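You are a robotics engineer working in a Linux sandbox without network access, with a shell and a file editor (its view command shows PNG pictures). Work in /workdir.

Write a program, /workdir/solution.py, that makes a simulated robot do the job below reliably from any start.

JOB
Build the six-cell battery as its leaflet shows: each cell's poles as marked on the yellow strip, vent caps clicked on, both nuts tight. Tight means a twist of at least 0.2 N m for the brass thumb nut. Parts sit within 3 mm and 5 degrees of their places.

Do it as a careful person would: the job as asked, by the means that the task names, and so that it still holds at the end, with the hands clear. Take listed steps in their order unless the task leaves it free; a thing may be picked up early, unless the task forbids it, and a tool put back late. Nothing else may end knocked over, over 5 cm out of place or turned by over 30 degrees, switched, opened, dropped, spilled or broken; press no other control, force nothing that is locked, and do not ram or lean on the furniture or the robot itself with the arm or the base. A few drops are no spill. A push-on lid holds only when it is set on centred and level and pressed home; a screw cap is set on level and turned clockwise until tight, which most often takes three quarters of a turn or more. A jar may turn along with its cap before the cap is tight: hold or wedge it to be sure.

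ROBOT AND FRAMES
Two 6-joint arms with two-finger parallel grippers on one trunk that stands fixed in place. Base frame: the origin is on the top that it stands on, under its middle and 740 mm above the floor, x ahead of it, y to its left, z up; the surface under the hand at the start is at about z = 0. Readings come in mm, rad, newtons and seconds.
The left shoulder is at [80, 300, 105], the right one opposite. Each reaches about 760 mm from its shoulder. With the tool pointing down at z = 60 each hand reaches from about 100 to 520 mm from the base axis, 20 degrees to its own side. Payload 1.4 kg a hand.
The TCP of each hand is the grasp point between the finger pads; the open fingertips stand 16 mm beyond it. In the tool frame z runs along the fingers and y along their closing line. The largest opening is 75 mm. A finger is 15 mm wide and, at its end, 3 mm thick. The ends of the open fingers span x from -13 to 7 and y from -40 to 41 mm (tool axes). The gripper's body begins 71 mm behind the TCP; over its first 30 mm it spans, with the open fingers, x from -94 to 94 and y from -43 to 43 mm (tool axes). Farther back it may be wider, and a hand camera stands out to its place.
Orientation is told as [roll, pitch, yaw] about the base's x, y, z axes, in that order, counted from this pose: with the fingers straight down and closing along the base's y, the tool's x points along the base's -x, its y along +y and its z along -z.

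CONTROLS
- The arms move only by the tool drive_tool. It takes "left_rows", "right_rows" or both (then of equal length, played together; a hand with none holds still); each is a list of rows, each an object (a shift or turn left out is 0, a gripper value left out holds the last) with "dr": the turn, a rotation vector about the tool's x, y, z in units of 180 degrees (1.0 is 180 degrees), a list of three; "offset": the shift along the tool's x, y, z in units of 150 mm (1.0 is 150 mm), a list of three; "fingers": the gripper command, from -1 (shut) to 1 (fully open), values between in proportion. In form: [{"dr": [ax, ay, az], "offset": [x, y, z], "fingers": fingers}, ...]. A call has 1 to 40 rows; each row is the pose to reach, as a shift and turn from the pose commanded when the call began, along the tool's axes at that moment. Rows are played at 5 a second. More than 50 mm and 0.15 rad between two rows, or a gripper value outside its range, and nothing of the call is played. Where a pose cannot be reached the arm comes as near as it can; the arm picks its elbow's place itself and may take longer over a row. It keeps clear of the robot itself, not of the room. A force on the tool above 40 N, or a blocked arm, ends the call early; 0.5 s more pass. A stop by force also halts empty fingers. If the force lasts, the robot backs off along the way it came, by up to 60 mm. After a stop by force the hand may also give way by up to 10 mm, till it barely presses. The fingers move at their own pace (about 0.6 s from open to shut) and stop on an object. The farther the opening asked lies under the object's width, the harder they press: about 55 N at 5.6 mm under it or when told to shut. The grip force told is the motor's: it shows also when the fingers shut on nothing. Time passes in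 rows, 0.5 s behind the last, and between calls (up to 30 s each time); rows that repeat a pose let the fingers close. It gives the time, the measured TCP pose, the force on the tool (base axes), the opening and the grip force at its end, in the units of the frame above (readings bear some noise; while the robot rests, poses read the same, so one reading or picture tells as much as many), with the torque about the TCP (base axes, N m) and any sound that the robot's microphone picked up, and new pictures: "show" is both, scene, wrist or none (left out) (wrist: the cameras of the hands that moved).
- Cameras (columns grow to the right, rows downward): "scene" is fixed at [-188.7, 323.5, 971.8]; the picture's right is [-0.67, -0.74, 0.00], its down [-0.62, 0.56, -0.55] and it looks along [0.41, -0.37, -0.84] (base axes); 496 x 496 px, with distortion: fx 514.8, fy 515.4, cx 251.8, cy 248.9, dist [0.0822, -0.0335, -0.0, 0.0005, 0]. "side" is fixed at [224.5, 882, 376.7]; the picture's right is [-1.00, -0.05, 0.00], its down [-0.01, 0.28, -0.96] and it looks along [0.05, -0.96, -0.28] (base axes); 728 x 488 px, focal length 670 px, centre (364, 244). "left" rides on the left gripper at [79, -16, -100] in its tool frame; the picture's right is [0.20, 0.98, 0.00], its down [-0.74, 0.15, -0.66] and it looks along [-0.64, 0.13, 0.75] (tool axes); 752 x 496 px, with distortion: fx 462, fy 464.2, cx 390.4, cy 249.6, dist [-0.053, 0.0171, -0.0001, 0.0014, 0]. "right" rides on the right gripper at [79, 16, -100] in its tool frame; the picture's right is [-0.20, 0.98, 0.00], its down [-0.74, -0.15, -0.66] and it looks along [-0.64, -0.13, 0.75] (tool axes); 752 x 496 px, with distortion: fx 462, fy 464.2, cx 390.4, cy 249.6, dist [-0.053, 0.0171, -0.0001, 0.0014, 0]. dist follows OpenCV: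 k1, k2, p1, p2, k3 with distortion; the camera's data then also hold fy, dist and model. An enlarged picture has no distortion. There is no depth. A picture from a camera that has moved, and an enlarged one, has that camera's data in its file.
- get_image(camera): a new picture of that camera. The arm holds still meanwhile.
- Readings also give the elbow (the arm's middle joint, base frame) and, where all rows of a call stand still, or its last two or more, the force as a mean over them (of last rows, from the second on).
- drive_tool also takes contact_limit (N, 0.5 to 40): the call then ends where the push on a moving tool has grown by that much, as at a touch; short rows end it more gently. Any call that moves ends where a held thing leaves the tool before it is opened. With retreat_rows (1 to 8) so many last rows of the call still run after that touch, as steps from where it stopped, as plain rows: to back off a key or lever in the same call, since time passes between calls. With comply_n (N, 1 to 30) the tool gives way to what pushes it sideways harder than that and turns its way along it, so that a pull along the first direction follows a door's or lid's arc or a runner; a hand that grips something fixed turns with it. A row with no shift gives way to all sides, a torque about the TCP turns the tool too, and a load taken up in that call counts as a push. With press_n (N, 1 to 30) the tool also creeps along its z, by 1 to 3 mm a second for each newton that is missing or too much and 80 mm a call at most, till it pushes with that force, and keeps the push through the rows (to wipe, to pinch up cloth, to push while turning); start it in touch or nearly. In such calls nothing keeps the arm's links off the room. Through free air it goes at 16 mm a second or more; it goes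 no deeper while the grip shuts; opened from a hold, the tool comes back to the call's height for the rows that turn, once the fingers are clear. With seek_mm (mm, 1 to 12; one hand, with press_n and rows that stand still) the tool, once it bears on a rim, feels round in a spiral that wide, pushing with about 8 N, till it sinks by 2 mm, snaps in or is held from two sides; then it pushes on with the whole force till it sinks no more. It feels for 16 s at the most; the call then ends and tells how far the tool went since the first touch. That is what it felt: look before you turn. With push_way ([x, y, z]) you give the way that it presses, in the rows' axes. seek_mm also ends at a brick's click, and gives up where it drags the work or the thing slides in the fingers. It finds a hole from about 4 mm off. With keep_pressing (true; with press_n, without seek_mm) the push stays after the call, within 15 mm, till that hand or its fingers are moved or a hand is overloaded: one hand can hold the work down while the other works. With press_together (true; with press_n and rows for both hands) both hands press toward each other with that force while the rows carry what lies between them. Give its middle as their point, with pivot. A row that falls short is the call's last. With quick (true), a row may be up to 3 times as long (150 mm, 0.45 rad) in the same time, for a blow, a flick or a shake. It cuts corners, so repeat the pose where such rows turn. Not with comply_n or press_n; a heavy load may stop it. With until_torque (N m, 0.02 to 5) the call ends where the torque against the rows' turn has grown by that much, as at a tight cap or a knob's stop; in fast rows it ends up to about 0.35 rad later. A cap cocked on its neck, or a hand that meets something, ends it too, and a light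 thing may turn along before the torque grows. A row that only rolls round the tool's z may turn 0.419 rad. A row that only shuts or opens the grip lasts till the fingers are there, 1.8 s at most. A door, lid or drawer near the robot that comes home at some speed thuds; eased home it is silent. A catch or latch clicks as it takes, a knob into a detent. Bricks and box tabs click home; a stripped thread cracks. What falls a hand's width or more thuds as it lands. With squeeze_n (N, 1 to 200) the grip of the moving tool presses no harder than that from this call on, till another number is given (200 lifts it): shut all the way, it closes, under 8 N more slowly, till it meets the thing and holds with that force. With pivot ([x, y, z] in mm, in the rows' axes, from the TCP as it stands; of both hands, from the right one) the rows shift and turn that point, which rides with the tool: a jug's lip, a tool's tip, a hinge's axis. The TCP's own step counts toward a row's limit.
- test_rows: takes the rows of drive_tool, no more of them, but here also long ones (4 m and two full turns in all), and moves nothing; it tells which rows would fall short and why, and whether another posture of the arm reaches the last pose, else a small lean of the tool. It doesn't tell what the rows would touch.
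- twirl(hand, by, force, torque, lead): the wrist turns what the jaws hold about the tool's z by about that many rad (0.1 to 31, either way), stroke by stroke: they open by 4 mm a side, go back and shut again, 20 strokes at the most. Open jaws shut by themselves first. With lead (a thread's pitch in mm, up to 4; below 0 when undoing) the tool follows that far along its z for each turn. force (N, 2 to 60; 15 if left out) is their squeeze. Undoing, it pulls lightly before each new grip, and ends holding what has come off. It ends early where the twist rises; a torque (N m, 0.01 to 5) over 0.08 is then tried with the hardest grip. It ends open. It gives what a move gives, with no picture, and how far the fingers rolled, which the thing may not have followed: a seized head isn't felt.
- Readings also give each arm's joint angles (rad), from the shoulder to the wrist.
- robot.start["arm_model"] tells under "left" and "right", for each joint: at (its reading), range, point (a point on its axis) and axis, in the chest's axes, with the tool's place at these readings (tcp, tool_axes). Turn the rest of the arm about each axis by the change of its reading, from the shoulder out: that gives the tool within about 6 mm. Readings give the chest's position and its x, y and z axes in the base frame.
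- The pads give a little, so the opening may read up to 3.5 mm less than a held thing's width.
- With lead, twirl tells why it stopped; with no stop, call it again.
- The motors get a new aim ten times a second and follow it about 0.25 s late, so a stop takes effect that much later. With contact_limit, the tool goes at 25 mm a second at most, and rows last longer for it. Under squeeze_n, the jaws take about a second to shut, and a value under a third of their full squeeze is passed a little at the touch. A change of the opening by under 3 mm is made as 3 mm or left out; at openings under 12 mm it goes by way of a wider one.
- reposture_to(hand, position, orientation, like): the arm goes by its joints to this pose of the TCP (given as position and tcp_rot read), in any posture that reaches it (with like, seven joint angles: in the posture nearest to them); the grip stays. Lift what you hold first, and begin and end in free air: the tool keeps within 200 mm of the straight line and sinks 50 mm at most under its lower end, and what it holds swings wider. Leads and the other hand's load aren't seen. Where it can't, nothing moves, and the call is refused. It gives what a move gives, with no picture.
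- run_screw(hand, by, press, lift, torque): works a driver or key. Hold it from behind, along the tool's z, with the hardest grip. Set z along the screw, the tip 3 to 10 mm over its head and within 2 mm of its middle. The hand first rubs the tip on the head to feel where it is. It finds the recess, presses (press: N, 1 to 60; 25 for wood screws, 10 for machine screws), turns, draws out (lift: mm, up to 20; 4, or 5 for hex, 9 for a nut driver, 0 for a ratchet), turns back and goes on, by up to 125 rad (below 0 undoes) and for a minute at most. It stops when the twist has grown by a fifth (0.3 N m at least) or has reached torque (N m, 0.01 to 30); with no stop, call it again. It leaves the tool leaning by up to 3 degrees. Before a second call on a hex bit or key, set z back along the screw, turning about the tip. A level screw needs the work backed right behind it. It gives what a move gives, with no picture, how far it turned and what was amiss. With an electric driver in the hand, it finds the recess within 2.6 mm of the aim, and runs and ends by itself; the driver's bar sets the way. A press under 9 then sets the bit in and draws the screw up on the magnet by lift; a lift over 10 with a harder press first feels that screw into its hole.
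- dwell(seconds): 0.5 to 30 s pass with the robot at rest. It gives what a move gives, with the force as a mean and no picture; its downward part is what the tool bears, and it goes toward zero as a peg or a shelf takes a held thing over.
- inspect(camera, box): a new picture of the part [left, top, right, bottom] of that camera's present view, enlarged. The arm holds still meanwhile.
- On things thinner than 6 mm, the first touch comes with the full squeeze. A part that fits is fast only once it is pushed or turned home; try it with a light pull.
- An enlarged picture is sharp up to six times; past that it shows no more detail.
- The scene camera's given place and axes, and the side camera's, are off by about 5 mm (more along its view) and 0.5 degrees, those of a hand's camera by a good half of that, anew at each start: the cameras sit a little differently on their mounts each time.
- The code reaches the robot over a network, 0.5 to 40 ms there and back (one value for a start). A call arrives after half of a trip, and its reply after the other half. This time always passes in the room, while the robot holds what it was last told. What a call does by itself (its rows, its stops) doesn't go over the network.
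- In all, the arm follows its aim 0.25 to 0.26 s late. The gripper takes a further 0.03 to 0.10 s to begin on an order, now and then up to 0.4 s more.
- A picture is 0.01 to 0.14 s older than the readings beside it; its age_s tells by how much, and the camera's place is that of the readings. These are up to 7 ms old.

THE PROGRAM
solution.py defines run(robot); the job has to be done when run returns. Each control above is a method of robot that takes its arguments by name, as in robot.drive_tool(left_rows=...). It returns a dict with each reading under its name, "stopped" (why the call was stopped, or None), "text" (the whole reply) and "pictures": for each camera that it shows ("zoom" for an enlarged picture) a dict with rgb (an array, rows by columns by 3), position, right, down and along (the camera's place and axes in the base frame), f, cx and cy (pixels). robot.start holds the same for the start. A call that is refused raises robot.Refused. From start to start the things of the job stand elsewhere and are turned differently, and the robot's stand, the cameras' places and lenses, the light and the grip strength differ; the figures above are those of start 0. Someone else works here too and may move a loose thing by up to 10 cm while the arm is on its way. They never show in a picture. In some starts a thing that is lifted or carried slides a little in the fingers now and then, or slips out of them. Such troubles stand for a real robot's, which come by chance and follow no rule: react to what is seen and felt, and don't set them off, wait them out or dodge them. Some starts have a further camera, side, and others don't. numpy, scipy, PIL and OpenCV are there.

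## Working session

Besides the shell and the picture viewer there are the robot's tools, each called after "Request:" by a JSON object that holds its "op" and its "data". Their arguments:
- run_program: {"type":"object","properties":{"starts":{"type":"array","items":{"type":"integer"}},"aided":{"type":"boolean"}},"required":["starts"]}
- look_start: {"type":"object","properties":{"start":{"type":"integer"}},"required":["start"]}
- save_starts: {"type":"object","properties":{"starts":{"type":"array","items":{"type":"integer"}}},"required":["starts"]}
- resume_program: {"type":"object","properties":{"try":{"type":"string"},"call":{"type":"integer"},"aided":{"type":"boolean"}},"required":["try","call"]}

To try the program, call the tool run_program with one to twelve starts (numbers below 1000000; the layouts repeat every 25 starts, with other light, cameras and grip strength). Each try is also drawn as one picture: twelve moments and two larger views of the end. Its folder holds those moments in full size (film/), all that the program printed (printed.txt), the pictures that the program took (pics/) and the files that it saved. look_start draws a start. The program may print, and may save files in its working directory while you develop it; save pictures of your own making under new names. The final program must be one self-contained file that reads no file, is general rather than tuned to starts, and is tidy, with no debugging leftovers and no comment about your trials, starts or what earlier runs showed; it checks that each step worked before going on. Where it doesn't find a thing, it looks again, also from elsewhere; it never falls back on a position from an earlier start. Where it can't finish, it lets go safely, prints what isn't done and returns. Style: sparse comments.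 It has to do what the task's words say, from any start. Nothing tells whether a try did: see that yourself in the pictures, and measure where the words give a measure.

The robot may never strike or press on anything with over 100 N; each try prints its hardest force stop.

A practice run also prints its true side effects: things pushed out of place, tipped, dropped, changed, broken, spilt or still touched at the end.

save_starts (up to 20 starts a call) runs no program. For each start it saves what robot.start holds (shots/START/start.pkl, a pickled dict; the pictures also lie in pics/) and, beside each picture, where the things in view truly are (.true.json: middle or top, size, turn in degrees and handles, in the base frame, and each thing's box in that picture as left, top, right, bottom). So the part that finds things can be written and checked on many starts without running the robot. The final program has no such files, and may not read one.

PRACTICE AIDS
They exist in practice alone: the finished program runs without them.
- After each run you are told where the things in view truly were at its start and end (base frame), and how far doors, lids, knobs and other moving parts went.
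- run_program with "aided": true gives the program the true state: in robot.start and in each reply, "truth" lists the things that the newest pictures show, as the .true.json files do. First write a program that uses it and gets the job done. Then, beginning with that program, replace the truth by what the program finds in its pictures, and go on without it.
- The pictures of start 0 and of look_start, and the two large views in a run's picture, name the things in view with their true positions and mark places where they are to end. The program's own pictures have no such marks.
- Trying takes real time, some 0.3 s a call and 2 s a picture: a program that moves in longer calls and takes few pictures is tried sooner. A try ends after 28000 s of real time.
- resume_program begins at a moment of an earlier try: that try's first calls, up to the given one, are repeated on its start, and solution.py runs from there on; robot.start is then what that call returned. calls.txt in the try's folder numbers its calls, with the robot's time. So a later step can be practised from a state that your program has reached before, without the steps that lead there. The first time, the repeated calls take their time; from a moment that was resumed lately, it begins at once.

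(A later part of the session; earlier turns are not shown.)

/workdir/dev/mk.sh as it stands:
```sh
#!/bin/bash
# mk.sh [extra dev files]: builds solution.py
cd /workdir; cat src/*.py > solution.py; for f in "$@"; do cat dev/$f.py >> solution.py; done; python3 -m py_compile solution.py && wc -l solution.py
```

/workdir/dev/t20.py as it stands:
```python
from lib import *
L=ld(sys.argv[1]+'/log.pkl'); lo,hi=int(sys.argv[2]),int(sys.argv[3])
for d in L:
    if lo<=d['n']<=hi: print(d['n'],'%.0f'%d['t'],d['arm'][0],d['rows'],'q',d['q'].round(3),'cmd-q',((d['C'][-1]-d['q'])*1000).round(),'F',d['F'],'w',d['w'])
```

```bash
cd /workdir && dev/mk.sh hooks r_res && cat src/85_plan.py
```

```text
2655 solution.py


# ---------------------------------------------------------------- ways to hold a part

class Grips:
    """The tool's poses in a part's frame: by closing line (degrees, width, height), by tilt about it, slant of it and shift along it.

    The height is the fingertips' on a part that stands, and the pad's on one that has fallen."""
    # By kind: turns that leave the part alike, the rise that frees the fingers, and the height to lift it by.
    SIZES = dict(cell=(1, 38, 120), cap=(12, 13, 60), link=(2, 17, 65), cover=(2, 20, 70), nut=(12, 12, 60))

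    def __init__(self, kind, ways, pad=(0.5, 0, 10), fallen=False):
        (turns, self.clear, self.top), self.kind, self.pad, found = self.SIZES[kind], kind, np.array(pad), []
        self.turns = np.array([flat(0, 0, 2 * np.pi * k / turns) for k in range(turns)])
        hand, top = np.vstack([hand_balls(1), hand_balls(-1)]), min(SHAPES[kind].hi[2], LID)
        for (yaw, width, height), tilt, slant, shift in ways:
            T = pose(height * Z, spin(2, yaw * DEG) @ spin(0, slant * DEG) @ spin(1, -tilt * DEG) @ DOWN) @ pose(-self.pad)
            across = T[:3, 1]
            if not fallen:
                width = (width + max(top - height - (width + 9) * abs(across[2]), 0) * abs(across[2])) / np.cos(slant * DEG)
                T[2, 3] += height - lowest_tip(T, width + 6)
                T[:2, 3] += ((top + height) / 2 * Z - T[:3, 3]) @ across * across[:2] / (across[:2] @ across[:2])
            if (box_gaps(move(T, hand[:, :3]), SHAPES[kind].hull) > hand[:, 3] + 3).all():
                cost = 2.0 * bool(slant) if fallen else 0.7 * ((tilt - 5) / 30) ** 2 + (slant / 17) ** 4
                found.append((T @ pose(shift * Y), width + 2 * abs(shift), cost + abs(shift) / 20, tilt, shift))
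        self.poses, self.widths, self.costs, self.tilts, self.shifts = map(np.array, zip(*found))


def holds(lines, tilts=(-45, -30, -15, 0, 10, 20, 28, 34, 39, 43), slants=(0,), shifts=(0,)):
    return list(itertools.product(lines, tilts, slants, shifts))


CELL_LINES, ALL_ROUND = [(0, 52), (90, 32), (180, 52), (270, 32)], np.arange(-180, 180, 7.5)
GRIPS = dict(cell=Grips('cell', holds([(*line, 68) for line in CELL_LINES], range(-45, 61, 15)), (-2, 0, 2)),
             cap=Grips('cap', holds([(0, 16, 3.5)])),
             link=Grips('link', holds([(0, 14, 7), (90, 24, 7)])),
             cover=Grips('cover', holds([(0, 15, 21)], range(-50, 41, 10))),
             nut=Grips('nut', holds([(0, 25.6, 5)])))
# For tight corners: the closing line slants, or the hand stands off to one side, and the fingers square and centre the part.
ASKEW = dict(cell=Grips('cell', holds([(*line, 62) for line in CELL_LINES], range(-45, 61, 15), (-18, -9, 9, 18)), (-2, 0, 2)),
             cap=Grips('cap', holds([(0, 16, 2.3), (15, 16, 2.3)], slants=(-22, -12, 12, 22))
                       + holds([(0, 16, 3), (15, 16, 3)], shifts=(-26, -13, 13, 26))),
             link=Grips('link', holds([(0, 14, 4), (90, 24, 6)], slants=(-24, -12, 12, 24))
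                        + holds([(0, 14, 5), (90, 24, 7)], shifts=(-22, -11, 11, 22))),
             cover=Grips('cover', holds([(0, 15, 20)], range(-50, 41, 10), (-16, -8, 8, 16))),
             nut=Grips('nut', holds([(0, 25.6, 2.5)], slants=(-18, -9, 9, 18)) + holds([(0, 25.6, 4)], shifts=(-21, -11, 11, 21))))
RIGHTING = dict(cell=Grips('cell', holds([(*line, z) for line in CELL_LINES for z in (76, 48, 20)], range(-120, 121, 15)), (0, 0, 7), True),
                cap=Grips('cap', holds([(0, 16, 8)], ALL_ROUND) + holds([(0, 16, 8)], (0, 10, 20), (-90, 90)), (0.5, 0, 12.5), True),
                link=Grips('link', holds([(0, 14, 14), (90, 24, 15), (90, 58, 2)], ALL_ROUND), (0.5, 0, 12.5), True),
                cover=Grips('cover', holds([(0, 15, 32)], range(-60, 61, 15)), fallen=True),
                nut=Grips('nut', holds([(0, 25.6, 9.5)], ALL_ROUND), (0.5, 0, 12.5), True))


COVER_SEAT = FLOOR + COLLAR + LINK_TOP
NUT_SEAT, THREAD_START, THREAD_PITCH, NUT_OPENING = COVER_SEAT + PLATE, 5.5, 1.0, 42.0
# The height over its place at which a part first meets what takes it. A nut's place is where the thread begins.
ENTRY = dict(cell=RIM - FLOOR, cap=NOZZLE - LID, link=POST_TOP - COLLAR, cover=STUD_TOP - COVER_SEAT,
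             nut=STUD_TOP - NUT_SEAT - THREAD_START)


class Place:
    def __init__(self, kind, name, holder, T, pockets=()):
        self.kind, self.name, self.holder, self.T, self.pockets = kind, name, holder, T, pockets
        self.entry, self.part, self.tight, self.rest = ENTRY[kind] * (holder is not None), None, False, T

    def base(self):
        return self.holder.part if isinstance(self.holder, Place) else self.holder

    def where(self):
        T = self.T if self.holder is None else self.base().where() @ self.T
        if self.pockets:
            a, b = (move(p.part.where(), (0, self.T[1, 3] * p.T[1, 1], COLLAR)) for p in self.pockets)
            T = pose((a + b) / 2, square(np.c_[unit(b - a), np.cross(T[:3, 2], unit(b - a)), T[:3, 2]]))
        return T

class Planner:
    TWISTS = np.array([flat(0, 0, a * DEG) for a in range(360, -361, -5)])
    # Tilts from which a part that is let go rights itself.
    TILTS = dict(cell=(0, 10), cap=(0, 10, 20), nut=(0, 10, 18), link=(0, 10, 22), cover=(0,))

    def __init__(self, rig):
        self.arms, self.world, self.space = rig.arms, rig.world, rig.space
        self.spare, self.askew, self.barred = 8.0, False, []

    def rises(self, kind, entry):
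        exact = max(entry, GRIPS[kind].clear) + 4
        return np.r_[0, exact / 2, exact, np.linspace(exact, GRIPS[kind].top, 4)[1:]]

    def rate(self, arm, grips, Ts, entry=0.0, skip=None, wanted=True):
        """Costs of holding a part and lifting it, by its pose and by grip. A part in the hand has only the grip that it is in."""
        kind, shape, rises, held = grips.kind, SHAPES[grips.kind], self.rises(grips.kind, entry), skip and skip is arm.held
        poses, widths = (inv(skip.T)[None], np.array([arm.width])) if held else (grips.poses, grips.widths)
        costs, spare, least = np.full((len(Ts), len(poses)), np.inf), *((3, -1) if held else (self.spare, self.spare / 2 - 4))
        tools = Ts[:, None] @ poses
        room, slant = arm.solve(tools)[1], abs(tools[..., 2, 1])
        rolled = 13 * DEG * (kind == 'cover' and entry > 0)
        wanted = wanted & (slant < 0.72) & (tools[..., 2, 2] < -0.2) & (lowest_tip(tools, widths + spare) > 0.5 - 2 * bool(held))
        s, g = np.nonzero((room > (0.036 if held else 0.06) - rolled) & wanted)
        if len(s):
            Q, leans = arm.column(Ts[s], poses[g], rises)
            ok = (leans[:, 2] <= rolled) & (leans.max(1) < (24 if kind == 'cell' else 50) * DEG) & (abs(np.diff(Q, axis=1)).max((1, 2)) < 0.8)
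            s, g, Q, leans = s[ok], g[ok], Q[ok], leans[ok]
        if len(s):
            bulk = shape.bulk - 7 * np.sign(np.round(shape.bulk - shape.middle)) * (grips is RIGHTING[kind])
            load = carry(np.linalg.inv(poses[g]), bulk)[:, None]
            swept = load * (1, 0, 1) + np.outer(widths[g], np.resize(np.linspace(-0.5, 0.5, 7), len(bulk)))[:, None, :, None] * Y
            swept[(grips.shifts[g] == 0) | bool(held)] = -arm.chain.TIP * 0.8
            load = np.where((rises > entry + 3)[:, None, None], load, swept).reshape(Q.size // 6, -1, 3)
            gaps = self.space.gaps(arm, Q.reshape(-1, 6), np.repeat(widths[g] + spare, len(rises)), load, skip)
            gaps = gaps.reshape(len(s), len(rises), -1).min(1)
            gaps[:, :5] += 2.5 * bool(held)
            cost = (3 * np.exp(-gaps / 5) + 4 * np.maximum(1 - gaps, 0)).sum(1) + 6 * slant[s, g]
            cost += 6 * np.exp(-arm.chain.room(Q[:, 2]) / 0.06) + 3 * np.exp(-np.maximum(room[s, g], 0) / 0.1)
            cost += (leans.max(1) / (15 if kind == 'cell' else 50) + leans[:, 2] / 3) / DEG
            end_low = abs((arm.where(Q[:, 2]) @ np.linalg.inv(poses[g]))[:, 2, 0]) * shape.hi[0] * (rolled > 0)
            costs[s, g] = np.where((gaps.min(1) > least) & (end_low < 3), cost + end_low, np.inf)
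        if kind == 'nut' and entry:
            costs += sum(np.minimum(np.roll(costs, k, 0), 12) / (1 + k) for k in (1, 2, 3)) / 2
        return costs

    def grips(self, part):
        return (RIGHTING if part.fallen() else ASKEW if self.askew else GRIPS)[part.kind]

    def at_part(self, arm, part):
        """After failures with a part the costs are stirred, so that other grips get their turn."""
        grips = self.grips(part)
        costs = self.rate(arm, grips, part.where() @ grips.turns, self.sunk(part), part) + grips.costs
        return costs + part.failures * np.random.default_rng([part.failures, arm.side + 1]).uniform(1, 3, costs.shape[1])

    def sunk(self, part):
        """How deep a loose part may sit on or in another one."""
        return ENTRY[part.kind] * (part.where()[2, 3] > 5 and not part.fallen())

    def at_place(self, arm, place, part=None):
        grips = GRIPS[place.kind]
        return self.rate(arm, grips, place.where() @ grips.turns, place.entry, part)

    def sweep(self, arm, T, grasp, nut):
        """Joint angles for turning a nut clockwise from +360 to -360 degrees, and which of them the arm can take."""
        Q, room = arm.solve(T @ self.TWISTS @ grasp)
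        free = room > 0.05
        if free.any():
            free[free] = self.space.gaps(arm, Q[free], NUT_OPENING, skip=nut).min(1) > 1
        free[1:] &= ~free[:-1] | (abs(np.diff(Q, axis=0)).max(1) < 0.3)
        return Q, free

    def stroke(self, nut, T):
        """The arm, and the tool's poses about a nut at T, for the longest turn that can be made in one grip."""
        grips, ways = GRIPS['nut'], []
        for arm in self.arms:
            for grasp, cost in zip(grips.poses, grips.costs):
                free = self.sweep(arm, T, grasp, nut)[1]
                for a, b in np.nonzero(np.diff(np.r_[0, free, 0]))[0].reshape(-1, 2):
                    starts = [i for i in range(a, min(b - 5, a + 6)) if self.open_above(arm, T @ self.TWISTS[i], grasp, nut)]
                    if starts:
                        poses = self.TWISTS[starts[0]:min(b, starts[0] + 34)] @ grasp
                        ways.append((len(poses) - 3 * cost + (abs(arm.q - arm.rest).max() > 0.1), arm, poses))
        if not ways:
            raise Trouble('no way to turn a nut')
        return max(ways, key=lambda way: way[0])[1:]

    def open_above(self, arm, T, grasp, nut):
        Q, leans = arm.column(T[None], grasp[None], np.array([0, 12, 24, 45.0]))
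        return leans[0, 2] == 0 and np.isfinite(leans).all() and self.space.gaps(arm, Q[0], NUT_OPENING, skip=nut).min() > 1

    def spots(self, part, count):
        """Free points of the table for setting a part down, the handiest first."""
        floor, radius = self.world.floor, norm(part.shape.hi[:2])
        bare = cv2.distanceTransform(np.uint8((floor.votes > 0) | (floor.near(part, 25) & (part.holder is None))), cv2.DIST_L2, 5) * floor.STEP
        P = floor.grid[(bare > min(radius, 35) + 10) & (floor.grid[..., 0] > 110) & floor.inside(100)]
        free = np.min([box_gaps(move(inv(t.where()), P + 3 * Z), t.shape.hull) for t in self.world.shown() if t is not part], 0)
        reach = np.max([norm(P - arm.chain.base) for arm in self.arms], 0)
        cost = np.where(free > min(radius, 30) + 18, reach / 60 + 40 / np.maximum(free - min(radius, 30), 1) + (free < 60), np.inf)
        found, cost = [], cost + np.maximum(220 - norm(P), 0) / 25
        for p in self.barred:
            cost += 10 * (norm(P - p) < 70)
        while len(found) < count and np.isfinite(cost).any():
            found.append(P[cost.argmin()])
            cost[norm(P - found[-1]) < 35 + 3 * len(found)] = np.inf
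        return found

    def stands(self, part, p, upright, tilts=(0,)):
        """Ways to let a part go at p, upright or else lying: its poses, those that it then settles in, and their costs."""
        kind, rng = part.kind, np.random.default_rng([part.moves, part.failures, int(norm(p))])
        yaws = rng.uniform(0, np.pi) + np.arange(8) * np.pi / 4
        ways = [(part.shape.laid(axis, deg + tilt), part.shape.laid(axis, deg), abs(tilt) / 8)
                for deg in ([0] if upright else FALLEN[kind][1]) for tilt in tilts for axis in FALLEN[kind][0][:4 if deg or tilt else 1]]
        ways = [(flat(*p[:2], yaw) @ T, flat(*p[:2], yaw) @ rest, cost) for T, rest, cost in ways for yaw in yaws]
        Ts, rests, costs = map(np.array, zip(*ways))
        P = carry(rests, part.shape.bulk).reshape(-1, 3)
        for thing in self.world.shown():
            if thing is not part and norm(thing.middle() - p) < thing.shape.size + 2 * part.shape.size + 15:
                costs[box_gaps(move(inv(thing.where()), P), thing.shape.hull).reshape(len(Ts), -1).min(1) < 15] = np.inf
        return Ts, rests, costs

    def there(self, arm, part, grips, Ts, costs, wanted=True):
        """Costs of setting a part down, by pose and by grip."""
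        turns = grips.turns[:1]
        if part is arm.held and len(grips.turns) > 1:
            across = grips.turns[:, :3, :3] @ part.T[1, :3]
            turns = grips.turns if len(grips.turns) == 2 else grips.turns[abs(across[:, 0]) < 0.28]
        elif len(grips.turns) > 1:
            turns = grips.turns[::len(grips.turns) // 2]
        wanted = np.repeat(np.isfinite(costs), len(turns))[:, None] & wanted
        rated = self.rate(arm, grips, (Ts[:, None] @ turns).reshape(-1, 4, 4), 0.0, part, wanted)
        return rated.reshape(len(Ts), len(turns), -1).min(1) + costs[:, None]

    def ends(self, places):
        """What each grip costs at the best of these places. A steep one hides a cell's pocket from the hand's camera."""
        costs = {arm: [self.at_place(arm, place).min(0) + 5 * (GRIPS[place.kind].tilts > 45) for place in places] for arm in self.arms}
        return {arm: np.min(costs[arm] or [0], 0) for arm in self.arms}

    def afterward(self, part, T, ends):
        """What it costs to go on with a part that has been set down at T."""
        grips, costs = (RIGHTING if lean(T) > 0.1 else GRIPS)[part.kind], [np.inf]
        held = {arm: arm.held for arm in self.arms}
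        for arm in self.arms:
            arm.held = None
            if lean(T) > 0.1:
                first = self.rate(arm, grips, T @ grips.turns, skip=part).min(0)
                Ts, _, extra = self.stands(part, move(T, part.shape.middle), True, self.TILTS[part.kind])
                costs.append((first + self.there(arm, part, grips, Ts, extra, np.isfinite(first))).min() + 10)
            elif np.isfinite(ends[arm]).any():
                costs.append((self.rate(arm, grips, T @ grips.turns, skip=part).min(0) + grips.costs + ends[arm]).min())
            arm.held = held[arm]
        return min(costs)

    def relay(self, arm, part, first, ends, limit=np.inf):
        """The best spot for setting a part down and taking it anew: the whole cost, the spot, and each grip's cost there."""
        best, grips, odd = (limit, None, None), self.grips(part), part.fallen() or part is arm.held
        for upright in (True, False)[:1 + odd]:
            tilts = (0,) if not odd else self.TILTS[part.kind] if upright else (0, 10)
            for p in self.spots(part, 12 if odd else 8):
                Ts, rests, costs = self.stands(part, p, upright, tilts)
                there = self.there(arm, part, grips, Ts, costs, np.isfinite(first))
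                sums = (first + there).min(1) + 4 + 3 * part.moves
                for i in np.argsort(sums)[:4 if upright else 2]:
                    if sums[i] + (1 if upright else 14) < best[0]:
                        spot = Place(part.kind, 'a free spot', None, Ts[i])
                        spot.rest = rests[i]
                        cost = sums[i] + min(self.afterward(part, rests[i], ends), 60 + 9 * lean(rests[i]) if odd else np.inf)
                        best = min(best, (cost, spot, there[i]), key=lambda way: way[0])
            if best[0] < 45:
                break
        return best

    def choose(self, parts, places):
        """The next move: its cost, an arm, a part, the places it may go to, and what each grip costs from there on."""
        idle, ends = {arm: 0.7 * (abs(arm.q - arm.rest).max() < 0.1) for arm in self.arms}, self.ends(places * (not self.askew))
        picks = {(arm, part): self.at_part(arm, part).min(0) + idle[arm] for arm in self.arms for part in parts}
        keys = sorted((key for key in picks if np.isfinite(picks[key]).any()), key=lambda key: picks[key].min())
        standing, fallen = ([key for key in keys if key[1].fallen() == down] for down in (False, True))
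        ways = [((picks[arm, part] + ends[arm]).min(), arm, part, places, ends[arm]) for arm, part in standing]
        best = min(ways, key=lambda way: way[0], default=(np.inf,) * 5)
        for arm, part in fallen[:3] + standing[:2]:
            urgent = 20 * part.fallen()
            if best[0] + urgent > 9:
                cost, spot, there = self.relay(arm, part, picks[arm, part], ends, best[0] + urgent)
                best = (cost - urgent, arm, part, [spot], there) if spot else best
        return best
```

Request:
{"op": "resume_program", "data": {"try": "037_start162", "call": 385}}

```text
start 162: the program ran to its end; ended at 693 s after 24 calls; force stops 0; side effects: none; picture: runs/041_start162/film.png
truly, at the start (base frame, mm): blue cell carrier middle [284.0, -33.0, 72.0], turned -92.0 degrees; wet cell middle [196.0, 225.0, 53.0], turned 67.0 degrees; wet cell middle [231.0, 322.0, 53.0], turned 85.0 degrees; wet cell middle [182.0, 1.0, 53.0], turned -10.0 degrees; wet cell middle [355.0, 392.0, 53.0], turned 165.0 degrees; wet cell middle [442.0, 200.0, 53.0], turned 2.0 degrees; wet cell middle [267.0, 252.0, 53.0], turned -179.0 degrees; cell link middle [279.0, -306.0, 12.0], turned -145.0 degrees; cell link middle [214.0, -79.0, 12.0], turned -86.0 degrees; cell link middle [63.0, -142.0, 12.0], turned 85.0 degrees; cell link middle [196.0, -387.0, 12.0], turned -140.0 degrees; cell link middle [122.0, -101.0, 12.0], turned -81.0 degrees; clear cover middle [424.0, -22.0, 20.0], turned -87.0 degrees; vent cap middle [204.0, -189.0, 8.0], turned -55.0 degrees; vent cap middle [160.0, -145.0, 8.0], turned -13.0 degrees; vent cap middle [-10.0, -291.0, 8.0], turned 13.0 degrees
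truly, at the end (base frame, mm): blue cell carrier middle [284.0, -33.0, 72.0], turned -92.0 degrees; wet cell middle [280.0, -138.0, 61.0], turned 88.0 degrees; wet cell middle [283.0, -54.0, 61.0], turned 88.0 degrees; wet cell middle [281.0, -96.0, 61.0], turned -92.0 degrees; wet cell middle [286.0, 30.0, 61.0], turned 88.0 degrees; wet cell middle [287.0, 72.0, 61.0], turned -92.0 degrees; wet cell middle [285.0, -12.0, 61.0], turned -92.0 degrees; cell link middle [279.0, -306.0, 12.0], turned -145.0 degrees; cell link middle [214.0, -79.0, 12.0], turned -86.0 degrees; cell link middle [63.0, -142.0, 12.0], turned 85.0 degrees; cell link middle [196.0, -387.0, 12.0], turned -140.0 degrees; cell link middle [122.0, -101.0, 12.0], turned -81.0 degrees; clear cover middle [424.0, -22.0, 20.0], turned -87.0 degrees; vent cap middle [287.0, 72.0, 106.0], turned -116.0 degrees; vent cap middle [286.0, 30.0, 106.0], turned 19.0 degrees; vent cap middle [-10.0, -291.0, 8.0], turned 13.0 degrees
SystemError('too long')
```

```bash
cd /workdir && cat runs/041_start162/log.txt | cut -c1-220 | head -70
```

```text
ADVANCE 385 t=636 cpu=1 done 11 things 22
  choose 385-385 0.6s none
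  choose 385-385 0.7s none
  choose 385-385 3.2s cost 4.8 right cap at [ -11. -292.] -> ['vent cap 3']
   look 387 W cap=70 lin!41
   look 389 W cap=78
Trying again: the right arm fell short of its aim
RECOVER 390 654.2 [('right', array([ -36., -300.,   35.]), 74.7)]
   look 392 W lin=78 cap=75 lin!14
ADVANCE 392 t=657 cpu=10 done 11 things 22
  choose 392-392 0.8s none
  choose 392-392 0.8s none
  choose 392-392 4.2s cost 6.4 right cap at [ -10. -291.] -> ['vent cap 3']
   look 395 W lin=66 cap=62 lin!45
Trying again: the right arm fell short of its aim
RECOVER 396 671.5 [('right', array([ -42., -295.,   41.]), 74.7)]
   look 398 W lin=79 cap=75
ADVANCE 398 t=674 cpu=21 done 11 things 22
  choose 398-398 0.6s none
  choose 398-398 0.6s none
  choose 398-398 3.9s cost 11.9 right cap at [ -10. -291.] -> ['vent cap 3']
   look 401 W lin=76 cap=82 lin!46
Trying again: the right arm fell short of its aim
RECOVER 402 688.0 [('right', array([ -43., -290.,   42.]), 74.7)]
Trying again: the right arm fell short of its aim
RECOVER 403 688.8 [('right', array([ -43., -290.,   42.]), 74.7)]
Trying again: the right arm fell short of its aim
RECOVER 404 689.5 [('right', array([ -43., -290.,   42.]), 74.7)]
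Trying again: the right arm fell short of its aim
RECOVER 405 690.3 [('right', array([ -43., -290.,   42.]), 74.7)]
Trying again: the right arm fell short of its aim
RECOVER 406 691.1 [('right', array([ -43., -290.,   42.]), 74.7)]
Trying again: the right arm fell short of its aim
RECOVER 407 691.9 [('right', array([ -43., -290.,   42.]), 74.7)]
   look 409 W cap=84 nut!23 nut!10
Traceback (most recent call last):
  File "solution.py", line 2619, in play
    try: job.build()
         ~~~~~~~~~^^
  File "solution.py", line 2482, in build
    self.insist(self.advance, 9)
    ~~~~~~~~~~~^^^^^^^^^^^^^^^^^
  File "solution.py", line 2467, in insist
    return step()
  File "solution.py", line 2544, in <lambda>
    old=getattr(cls,name); setattr(cls,name,lambda s,*a,**k:f(old,s,*a,**k))
                                                            ~^^^^^^^^^^^^^^
  File "solution.py", line 2602, in _
    if D.n>D.most or D.troubles>D.patience: raise SystemError('too long')
                                            ^^^^^^^^^^^^^^^^^^^^^^^^^^^^^
SystemError: too long

END 409 693.1 real 71
```

```bash
cd /workdir && cat src/80_rig.py && python3 dev/t20.py runs/041_start162 385 409 | cut -c1-250
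```

```text
# ---------------------------------------------------------------- moving and looking

class Rig:
    JOINT_SETS = (np.arange(1, 64)[:, None] >> np.arange(6)) & 1
    LANDING, LEAST = np.array([2, 2.5, 2.5, 2.5, 2.5, 2.5]) * 1e-3, 0.003

    def __init__(self, robot):
        self.robot, self.belief, self.heard = robot, Belief(), ''
        self.arms = [Arm(self.belief, robot.start, name) for name in ('left', 'right')]
        self.world = World(self.belief)
        self.space = Space(self.world, self.arms)
        self.frames = {name: View(robot.start['pictures'][name]) for name in ('scene', 'left', 'right')}
        for view in self.frames.values():
            view.level(None, view.clear)
        self.woods = {name: view.wood for name, view in self.frames.items()}
        self.scene = Frame(self.belief, self.frames['scene'].given, spread((6, 6, 10), 0.7))

    def drive(self, arm, C, **options):
        C, self.heard = arm.playable(C), ''
        for rows in np.array_split(C, 1 + (len(C) - 1) // 40):
            try:
                reply = self.robot.drive_tool(**{arm.name + '_rows': arm.rows(rows)}, **options)
            except self.robot.Refused as refusal:
                raise Trouble(f'a move was refused: {refusal}')
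            arm.aimed, self.heard = rows[-1], self.heard + reply['text']
            for each in self.arms:
                each.read(reply)
                if reply['stopped']:
                    each.aimed = each.q.copy()
            if 'out of reach' in reply['text'] or 'block' in (reply['stopped'] or ''):
                arm.fell_short(rows)
            if reply['stopped']:
                raise Trouble(f'the {arm.name} arm was stopped: {reply["stopped"]}')
            if 'out of reach' in reply['text']:
                arm.aimed, arm.adrift = arm.q + arm.sag(arm.q), True
                raise Trouble(f'the {arm.name} arm fell short of its aim')
        if arm.held and arm.width < arm.gripped - 4:
            raise Trouble(f'the {arm.held.kind} left the fingers')

    def rebase(self, arm):
        """Rows count from the commanded pose. Where that is in doubt, commands the present one anew."""
        if arm.adrift and self.space.gaps(arm, arm.q, arm.width).min() > 8 and arm.solve(arm.where())[1] > 0.04:
            try:
                reply = self.robot.reposture_to(**arm.posture)
            except self.robot.Refused:
                return
            arm.aimed, arm.bias, arm.adrift = arm.q.copy(), np.zeros(6), False
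            arm.read(reply)

    def glide(self, arm, Q, speed=1.0, free=True):
        Q = arm.paced(Q, speed)
        self.drive(arm, arm.commands(np.vstack([Q, Q[-1]])))
        if free:
            arm.learn_friction(Q[-1] - Q[max(len(Q) - 4, 0)])

    def travel(self, arm, goal, speed=1.0, then=np.zeros((0, 6))):
        other = self.arms[arm is self.arms[0]]
        if abs(other.q - other.rest).max() > 0.1:
            rest, arm.rest = arm.rest, arm.q
            try:
                self.travel(other, other.rest)
            finally:
                arm.rest = rest
        self.rebase(arm)
        Q, allowed = self.space.route(arm, goal)
        self.glide(arm, np.vstack([Q, then]), min(speed, allowed))

    def shut(self, arm, squeeze=200):
        arm.opening = 0.0
        self.drive(arm, [arm.aimed] * (2 + int(arm.width / 25) + 2 * (squeeze < 200)), squeeze_n=squeeze)

    def release(self, arm, opening):
        """Takes all strain off the joints and opens the fingers, no wider than there is room for."""
        self.drive(arm, [arm.q + arm.sag(arm.q)])
        arm.opening = min(opening, 75)
        for _ in range(2):
            self.drive(arm, [arm.aimed] * 2)
            if arm.width > arm.opening - 2:
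                return
        arm.opening = arm.width - 0.3
        self.drive(arm, [arm.aimed] * 2)

    def settle(self, arm, goal, point, within, tries=12):
        """Brings a point of the tool to its goal. Joints stick and slip, so as few of them move as will do."""
        push = np.zeros(6)
        for left in range(tries, -1, -1):
            T, q = arm.where(), arm.q
            miss = np.r_[move(goal, point) - move(T, point), turn_of(goal @ inv(T))] / within
            if norm(miss) < 1 + 0.6 * (1 - left / max(tries, 1)) or not left:
                return norm(miss) < 1.6
            J = adjoint(pose(-T[:3, :3] @ point, T[:3, :3])) @ arm.chain.jacobian(q) / within[:, None]
            Js = J * self.JOINT_SETS[:, None]
            steps = np.linalg.solve(Js.swapaxes(1, 2) @ Js + 30 * np.eye(6), (miss @ Js)[..., None])[..., 0]
            steps = np.sign(steps) * np.maximum(abs(steps), self.LEAST) * self.JOINT_SETS
            steps = np.clip(steps, np.minimum(arm.chain.low + 0.02 - q, 0), np.maximum(arm.chain.high - 0.02 - q, 0))
            step = steps[np.argmin(norm(miss - steps @ J.T) ** 2 + self.JOINT_SETS @ (norm(J.T) * self.LANDING) ** 2)]
            way, rest = np.sign(step), q + arm.sag(q)
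            aim = np.where(way, rest + step + way * (arm.band + push), (rest + arm.aimed) / 2)
            aim = np.clip(aim, arm.chain.low + 0.002, arm.chain.high - 0.002)
            self.drive(arm, [aim + way * np.clip(0.009 - abs(step), 0, 1), aim])
            stuck = (way != 0) & (abs(arm.q - q) < 0.0015)
            push = np.where(stuck, push + 0.003, push * (way == 0))
            arm.learn_friction((arm.q - q) * abs(way))

    def picture(self, arm=None, box=None, fingers=False):
        """A view through that arm's camera, or the scene camera, with the robot taken out."""
        name = arm.name if arm else 'scene'
        reply = self.robot.inspect(camera=name, box=box) if box else self.robot.get_image(camera=name)
        view, eye = View(reply['pictures']['zoom' if box else name], not arm), arm.camera().T if arm else self.scene.T
        if arm and not fingers:
            self.hide_hand(view, arm)
        self.hide_robot(view, eye, arm)
        view.level(self.woods[name], self.world.unhidden(view, eye))
        if not box:
            self.woods[name] = view.wood
        return view

    def hide_robot(self, view, eye, but=None):
        for arm in self.arms:
            if arm is not but:
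                P, r = arm.balls(arm.q, arm.width)
                view.hide_balls(move(inv(eye), P[0]), r + 3 + 7 * (r > 12.5))
        view.hide_balls(move(inv(eye), POLE_BALLS[:, :3]), POLE_BALLS[:, 3] + 5)

    def hide_hand(self, view, arm):
        view.hide(np.array([(x, y, 100) for x in (-200, 200) for y in (35.5, 200)], float))
        for side in (-1, 1):
            for piece in FINGER_PIECES:
                view.hide(move(inv(arm.mount.T), (piece + (0, arm.width / 2, 0)) * (1, side, 1)), 3)

    def anchor(self):
        """Pictures only tell how things stand to each other. This ties them to the base frame, by where the hands began."""
        hands = np.array([(arm.where(arm.first)[:2, 3], arm.chain.tool(arm.first)[:2, 3]) for arm in self.arms])
        believed, read = (flat(*middle, np.arctan2(-x, y)) for middle, (x, y) in zip(hands.mean(0), hands[0] - hands[1]))
        for frame in [self.scene] + [arm.stand for arm in self.arms] + [t for t in self.world.things if t.holder is None]:
            frame.T = read @ inv(believed) @ frame.T

    def take_in(self, view, camera, wanted=(), most=7, seek=True):
        """Updates the world by one picture, and returns the parts that fitted."""
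        world = self.world
        good, gone = world.see(view, camera, most, wanted)
        self.anchor()
        for thing in gone:
            if thing.holder is None and thing.kind != 'leaflet':
                world.forget(thing)
        for thing in wanted[:1]:
            if seek and thing in world.loose(getattr(thing, 'kind', None)) and thing.shape.size < 50 and world.upset(thing.middle()):
                world.rethink(view, camera, thing)
        if seek:
            kinds = [kind for kind in COUNT if kind in world.missing() or (COUNT[kind] > 1 and world.loose(kind))]
            good += world.find(view, camera, kinds)
            world.floor.take(view, camera().T, world.unhidden(view, camera().T))
            for carrier in world.all('carrier'):
                if carrier.fit:
                    world.read_strip(view, camera().T, carrier)
        return good

    def look(self, arm, *wanted, most=7, seek=True):
        return self.take_in(self.picture(arm), arm.camera, wanted, most, seek)

    def overlook(self, points, *wanted, detail=1.15, seek=True):
        """Looks at these points through the scene camera, in enlarged parts of about that many pixels a millimetre."""
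        frame, good = self.frames['scene'], []
        frame.clear[2:-2, 2:-2] = 1
        self.hide_robot(frame, self.scene.T)
        P = move(inv(self.scene.T), points)
        uv = frame.pixels(P)
        left = frame.at(frame.clear, uv) > 0
        while left.sum() > len(points) // 100:
            half = frame.size / 2 * min(1, frame.focal[0] / np.median(P[left, 2]) / detail)
            middles = np.clip(np.r_[uv[left][::1 + left.sum() // 300], [uv[left].mean(0)]][::-1], half, frame.size - half)
            inside = (abs(uv - middles[:, None]) < half - 0.1 * half * (abs(middles[:, None] - frame.size / 2) < frame.size / 2 - half - 1)).all(-1) & left
            best = inside.sum(1).argmax()
            if not inside[best].any():
                break
            view = self.picture(box=[int(v) for v in np.r_[middles[best] - half, middles[best] + half]])
            good += self.take_in(view, self.scene.guess, wanted, 30, seek)
            left &= ~inside[best]
        return good

    def view_from_above(self, arms, points, weights, facing=None, wanted=()):
        """Takes the best free hand over these points for a look; returns which of them it was to show."""
        options = [(worth * (1 - 0.15 * (abs(arm.q - arm.rest).max() < 0.1)), arm, q, shows) for arm in arms if not arm.held
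                   for worth, q, shows in self.space.vantages(arm, self.frames[arm.name], points, weights, facing)]
        for _, arm, q, shows in sorted(options, key=lambda option: -option[0]):
            try:
                self.space.route(arm, q)
            except Trouble:
                continue
            arm.opening = 40.0
            self.travel(arm, q)
            arm.perched = [q, *arm.perched[:8]]
            self.look(arm, *wanted, most=10)
            return shows
        return np.ones(len(points), bool)

    def wake(self):
        """Lifts both hands clear, and finds how their cameras sit by the fingers in view."""
        for arm in self.arms:
            up = np.clip(arm.chain.solve(pose(25 * Z) @ arm.chain.tool(arm.q))[0], arm.chain.low + 0.03, arm.chain.high - 0.03)
            self.glide(arm, [up, np.r_[up[0], -0.1, 1.45, 1.3, 0, up[5]]])
            for opening, q in ((62.0, np.r_[0, -0.3, 1.6, 1.3, 0, 0]), (40.0, PARK)):
                arm.opening = opening
                self.glide(arm, [q])
                view, guess, blur = self.picture(arm, fingers=True), arm.mount.guess().inv(), spread(0.1, 0.05)
                view.clear[412:] = 0
                fit = Fit(view, finger_shape(arm.width), guess.T, self.belief.cov(guess) + blur)
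                if fit.score > 0.55:
                    self.belief.learn(guess, fit.pull, fit.info, blur)
            self.hide_hand(view, arm)
            self.frames[arm.name] = view

    def table(self):
        """Which squares of the table could hold a part."""
        floor = self.world.floor
        reach = np.min([norm(floor.grid[..., :2] - arm.chain.base[:2]) for arm in self.arms], 0)
        return floor.inside(-90) & (reach < 680) & (floor.grid[..., 0] > -50) & (floor.grid[..., 1] < 620)

    def explore(self, done, looks=16):
        """Looks about, from above and through the scene camera, till done() holds."""
        world, floor = self.world, self.world.floor
        tried = np.ones(floor.votes.shape)
        for n in range(looks):
            if done():
                return True
            tall = int('cell' in world.missing() and not world.upsets)
            if n == 6:
                world.upsets += [(middle, 1000) for middle, _ in world.upsets[-1:]]
            apart = np.min([norm(floor.grid - t.where()[:3, 3]) for t in world.shown() if t.kind != 'leaflet'] + [200 + 0 * tried], 0)
            weights = self.table() * tried * np.exp(-1.2 * floor.searched[tall] - np.maximum(apart - 100, 0) / 40)
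            weights *= np.where((floor.votes < 0) & (floor.apart < 15), 0.2, 1) * np.where(floor.inside(0), 1, 0.3)
            for middle, _ in world.upsets[-3:]:
                weights += 3 * self.table() * tried ** 2 * np.exp(-(norm(floor.grid[..., :2] - middle) / 110) ** 2)
            for thing in world.shown():
                weights[floor.near(thing, 12)] = 0
            some = np.zeros(tried.shape, bool)
            some[n % 3::3, n // 3 % 3::3] = True
            some &= weights >= max(np.sort(weights[some])[-250], 1e-9)
            shown = np.zeros(some.shape, np.uint8)
            shown[some] = self.view_from_above(self.arms, floor.grid[some] + (10, LID)[tall] * Z, weights[some])
            tried *= np.where(cv2.dilate(shown, np.ones((3, 3))), 0.5, 1)
            if n % 5 == 2 and not done():
                self.overlook(floor.grid[self.table() & (apart < 190) & ((floor.searched[tall] < 1) | (n > 2))])
        return done()

    def survey(self):
        world = self.world
        self.wake()
        self.take_in(self.picture(), self.scene.guess)
        self.overlook(world.floor.grid[self.table()])
        for arm in self.arms:
            seen = {}
            for _ in range(3):
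                marks = [(t, move(t.where(), (x, 0, 20))) for t in world.shown() if t.kind != 'leaflet'
                         for x in ((-130, -45, 45, 130) if t.kind == 'carrier' else [0])]
                if marks:
                    weights = np.array([(2 if t.kind in ('cell', 'carrier') else 1) * 0.5 ** seen.get(t, 0) for t, _ in marks])
                    self.view_from_above([arm], np.array([p for _, p in marks]), weights)
                    seen = {t: seen.get(t, 0) + (t.fit is not None) for t in world.shown()}
        self.explore(lambda: not {'carrier', 'cell'} & set(world.missing()))
386 649 r 35 q [ 2.89  0.03  2.19  1.42  0.28 -0.42] cmd-q [-4. 11.  9. -8. 12. -2.] F [ 0.6 -0.3  1.2] w 74.7
388 653 r 7 q [ 2.72  0.03  2.4   1.25  0.18 -0.21] cmd-q [ -7.  11.   8. -14.  -8.  10.] F [ 0.  -1.1  1.5] w 74.7
390 654 r 2 q [ 2.72  0.03  2.4   1.25  0.17 -0.21] cmd-q [ 47. -55.  40.  -7.  -3. -34.] F [-0.5  0.1  0.6] w 74.7
391 657 r 11 q [ 2.78 -0.11  2.15  1.49  0.2  -0.26] cmd-q [ -4. -10. -26.  18.  13.  -1.] F [-0.1  0.7 -1.2] w 74.7
394 668 r 8 q [ 2.81 -0.02  2.22  1.4   0.33 -0.5 ] cmd-q [  6.  12.   8. -10.  10.  -8.] F [0.9 1.  0.9] w 74.7
396 672 r 7 q [ 2.58 -0.02  2.4   1.27  0.22 -0.28] cmd-q [-13.  28.  24. -31. -14.  17.] F [-0.6 -1.1  0.6] w 74.7
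397 674 r 11 q [ 2.65 -0.19  2.18  1.48  0.25 -0.33] cmd-q [-14. -24. -18.  18.  14.   7.] F [-0.6 -0.1 -1.5] w 74.7
400 684 r 8 q [ 2.55  0.05  2.15  1.41  0.31 -0.47] cmd-q [ -5.  10. -15.  -9.  12.  -9.] F [ 1.3 -2.3 -0.5] w 74.7
402 688 r 7 q [ 2.44 -0.04  2.42  1.26  0.26 -0.35] cmd-q [-21. -17.  41. -38. -16.  22.] F [-2.2  0.2 -1.3] w 74.7
403 689 r 11 q [ 2.44 -0.04  2.42  1.26  0.26 -0.35] cmd-q [  61. -211. -234.  230.   46.  -53.] F [-1.1 -0.4 -1.2] w 74.7
404 690 r 4 q [ 2.44 -0.04  2.42  1.26  0.26 -0.35] cmd-q [ -7. -55. -63. 104.  -4.   7.] F [-1.9  0.1  0.1] w 74.7
405 690 r 4 q [ 2.44 -0.04  2.42  1.26  0.26 -0.35] cmd-q [ -4. -42. -46.  74.  -2.   5.] F [-2.   0.1 -1.2] w 74.7
406 691 r 3 q [ 2.44 -0.04  2.42  1.26  0.26 -0.35] cmd-q [ -2. -28. -30.  43.  -1.   2.] F [-1.9 -0.8 -0.2] w 74.7
407 692 r 3 q [ 2.44 -0.04  2.42  1.26  0.26 -0.34] cmd-q [ -2. -28. -30.  43.  -1.   2.] F [-0.6  0.  -1.6] w 74.7
408 693 r 3 q [ 2.42 -0.07  2.4   1.29  0.25 -0.34] cmd-q [ 9. -1. -7. 16.  2. -5.] F [-0.9 -0.5 -1. ] w 74.7
```

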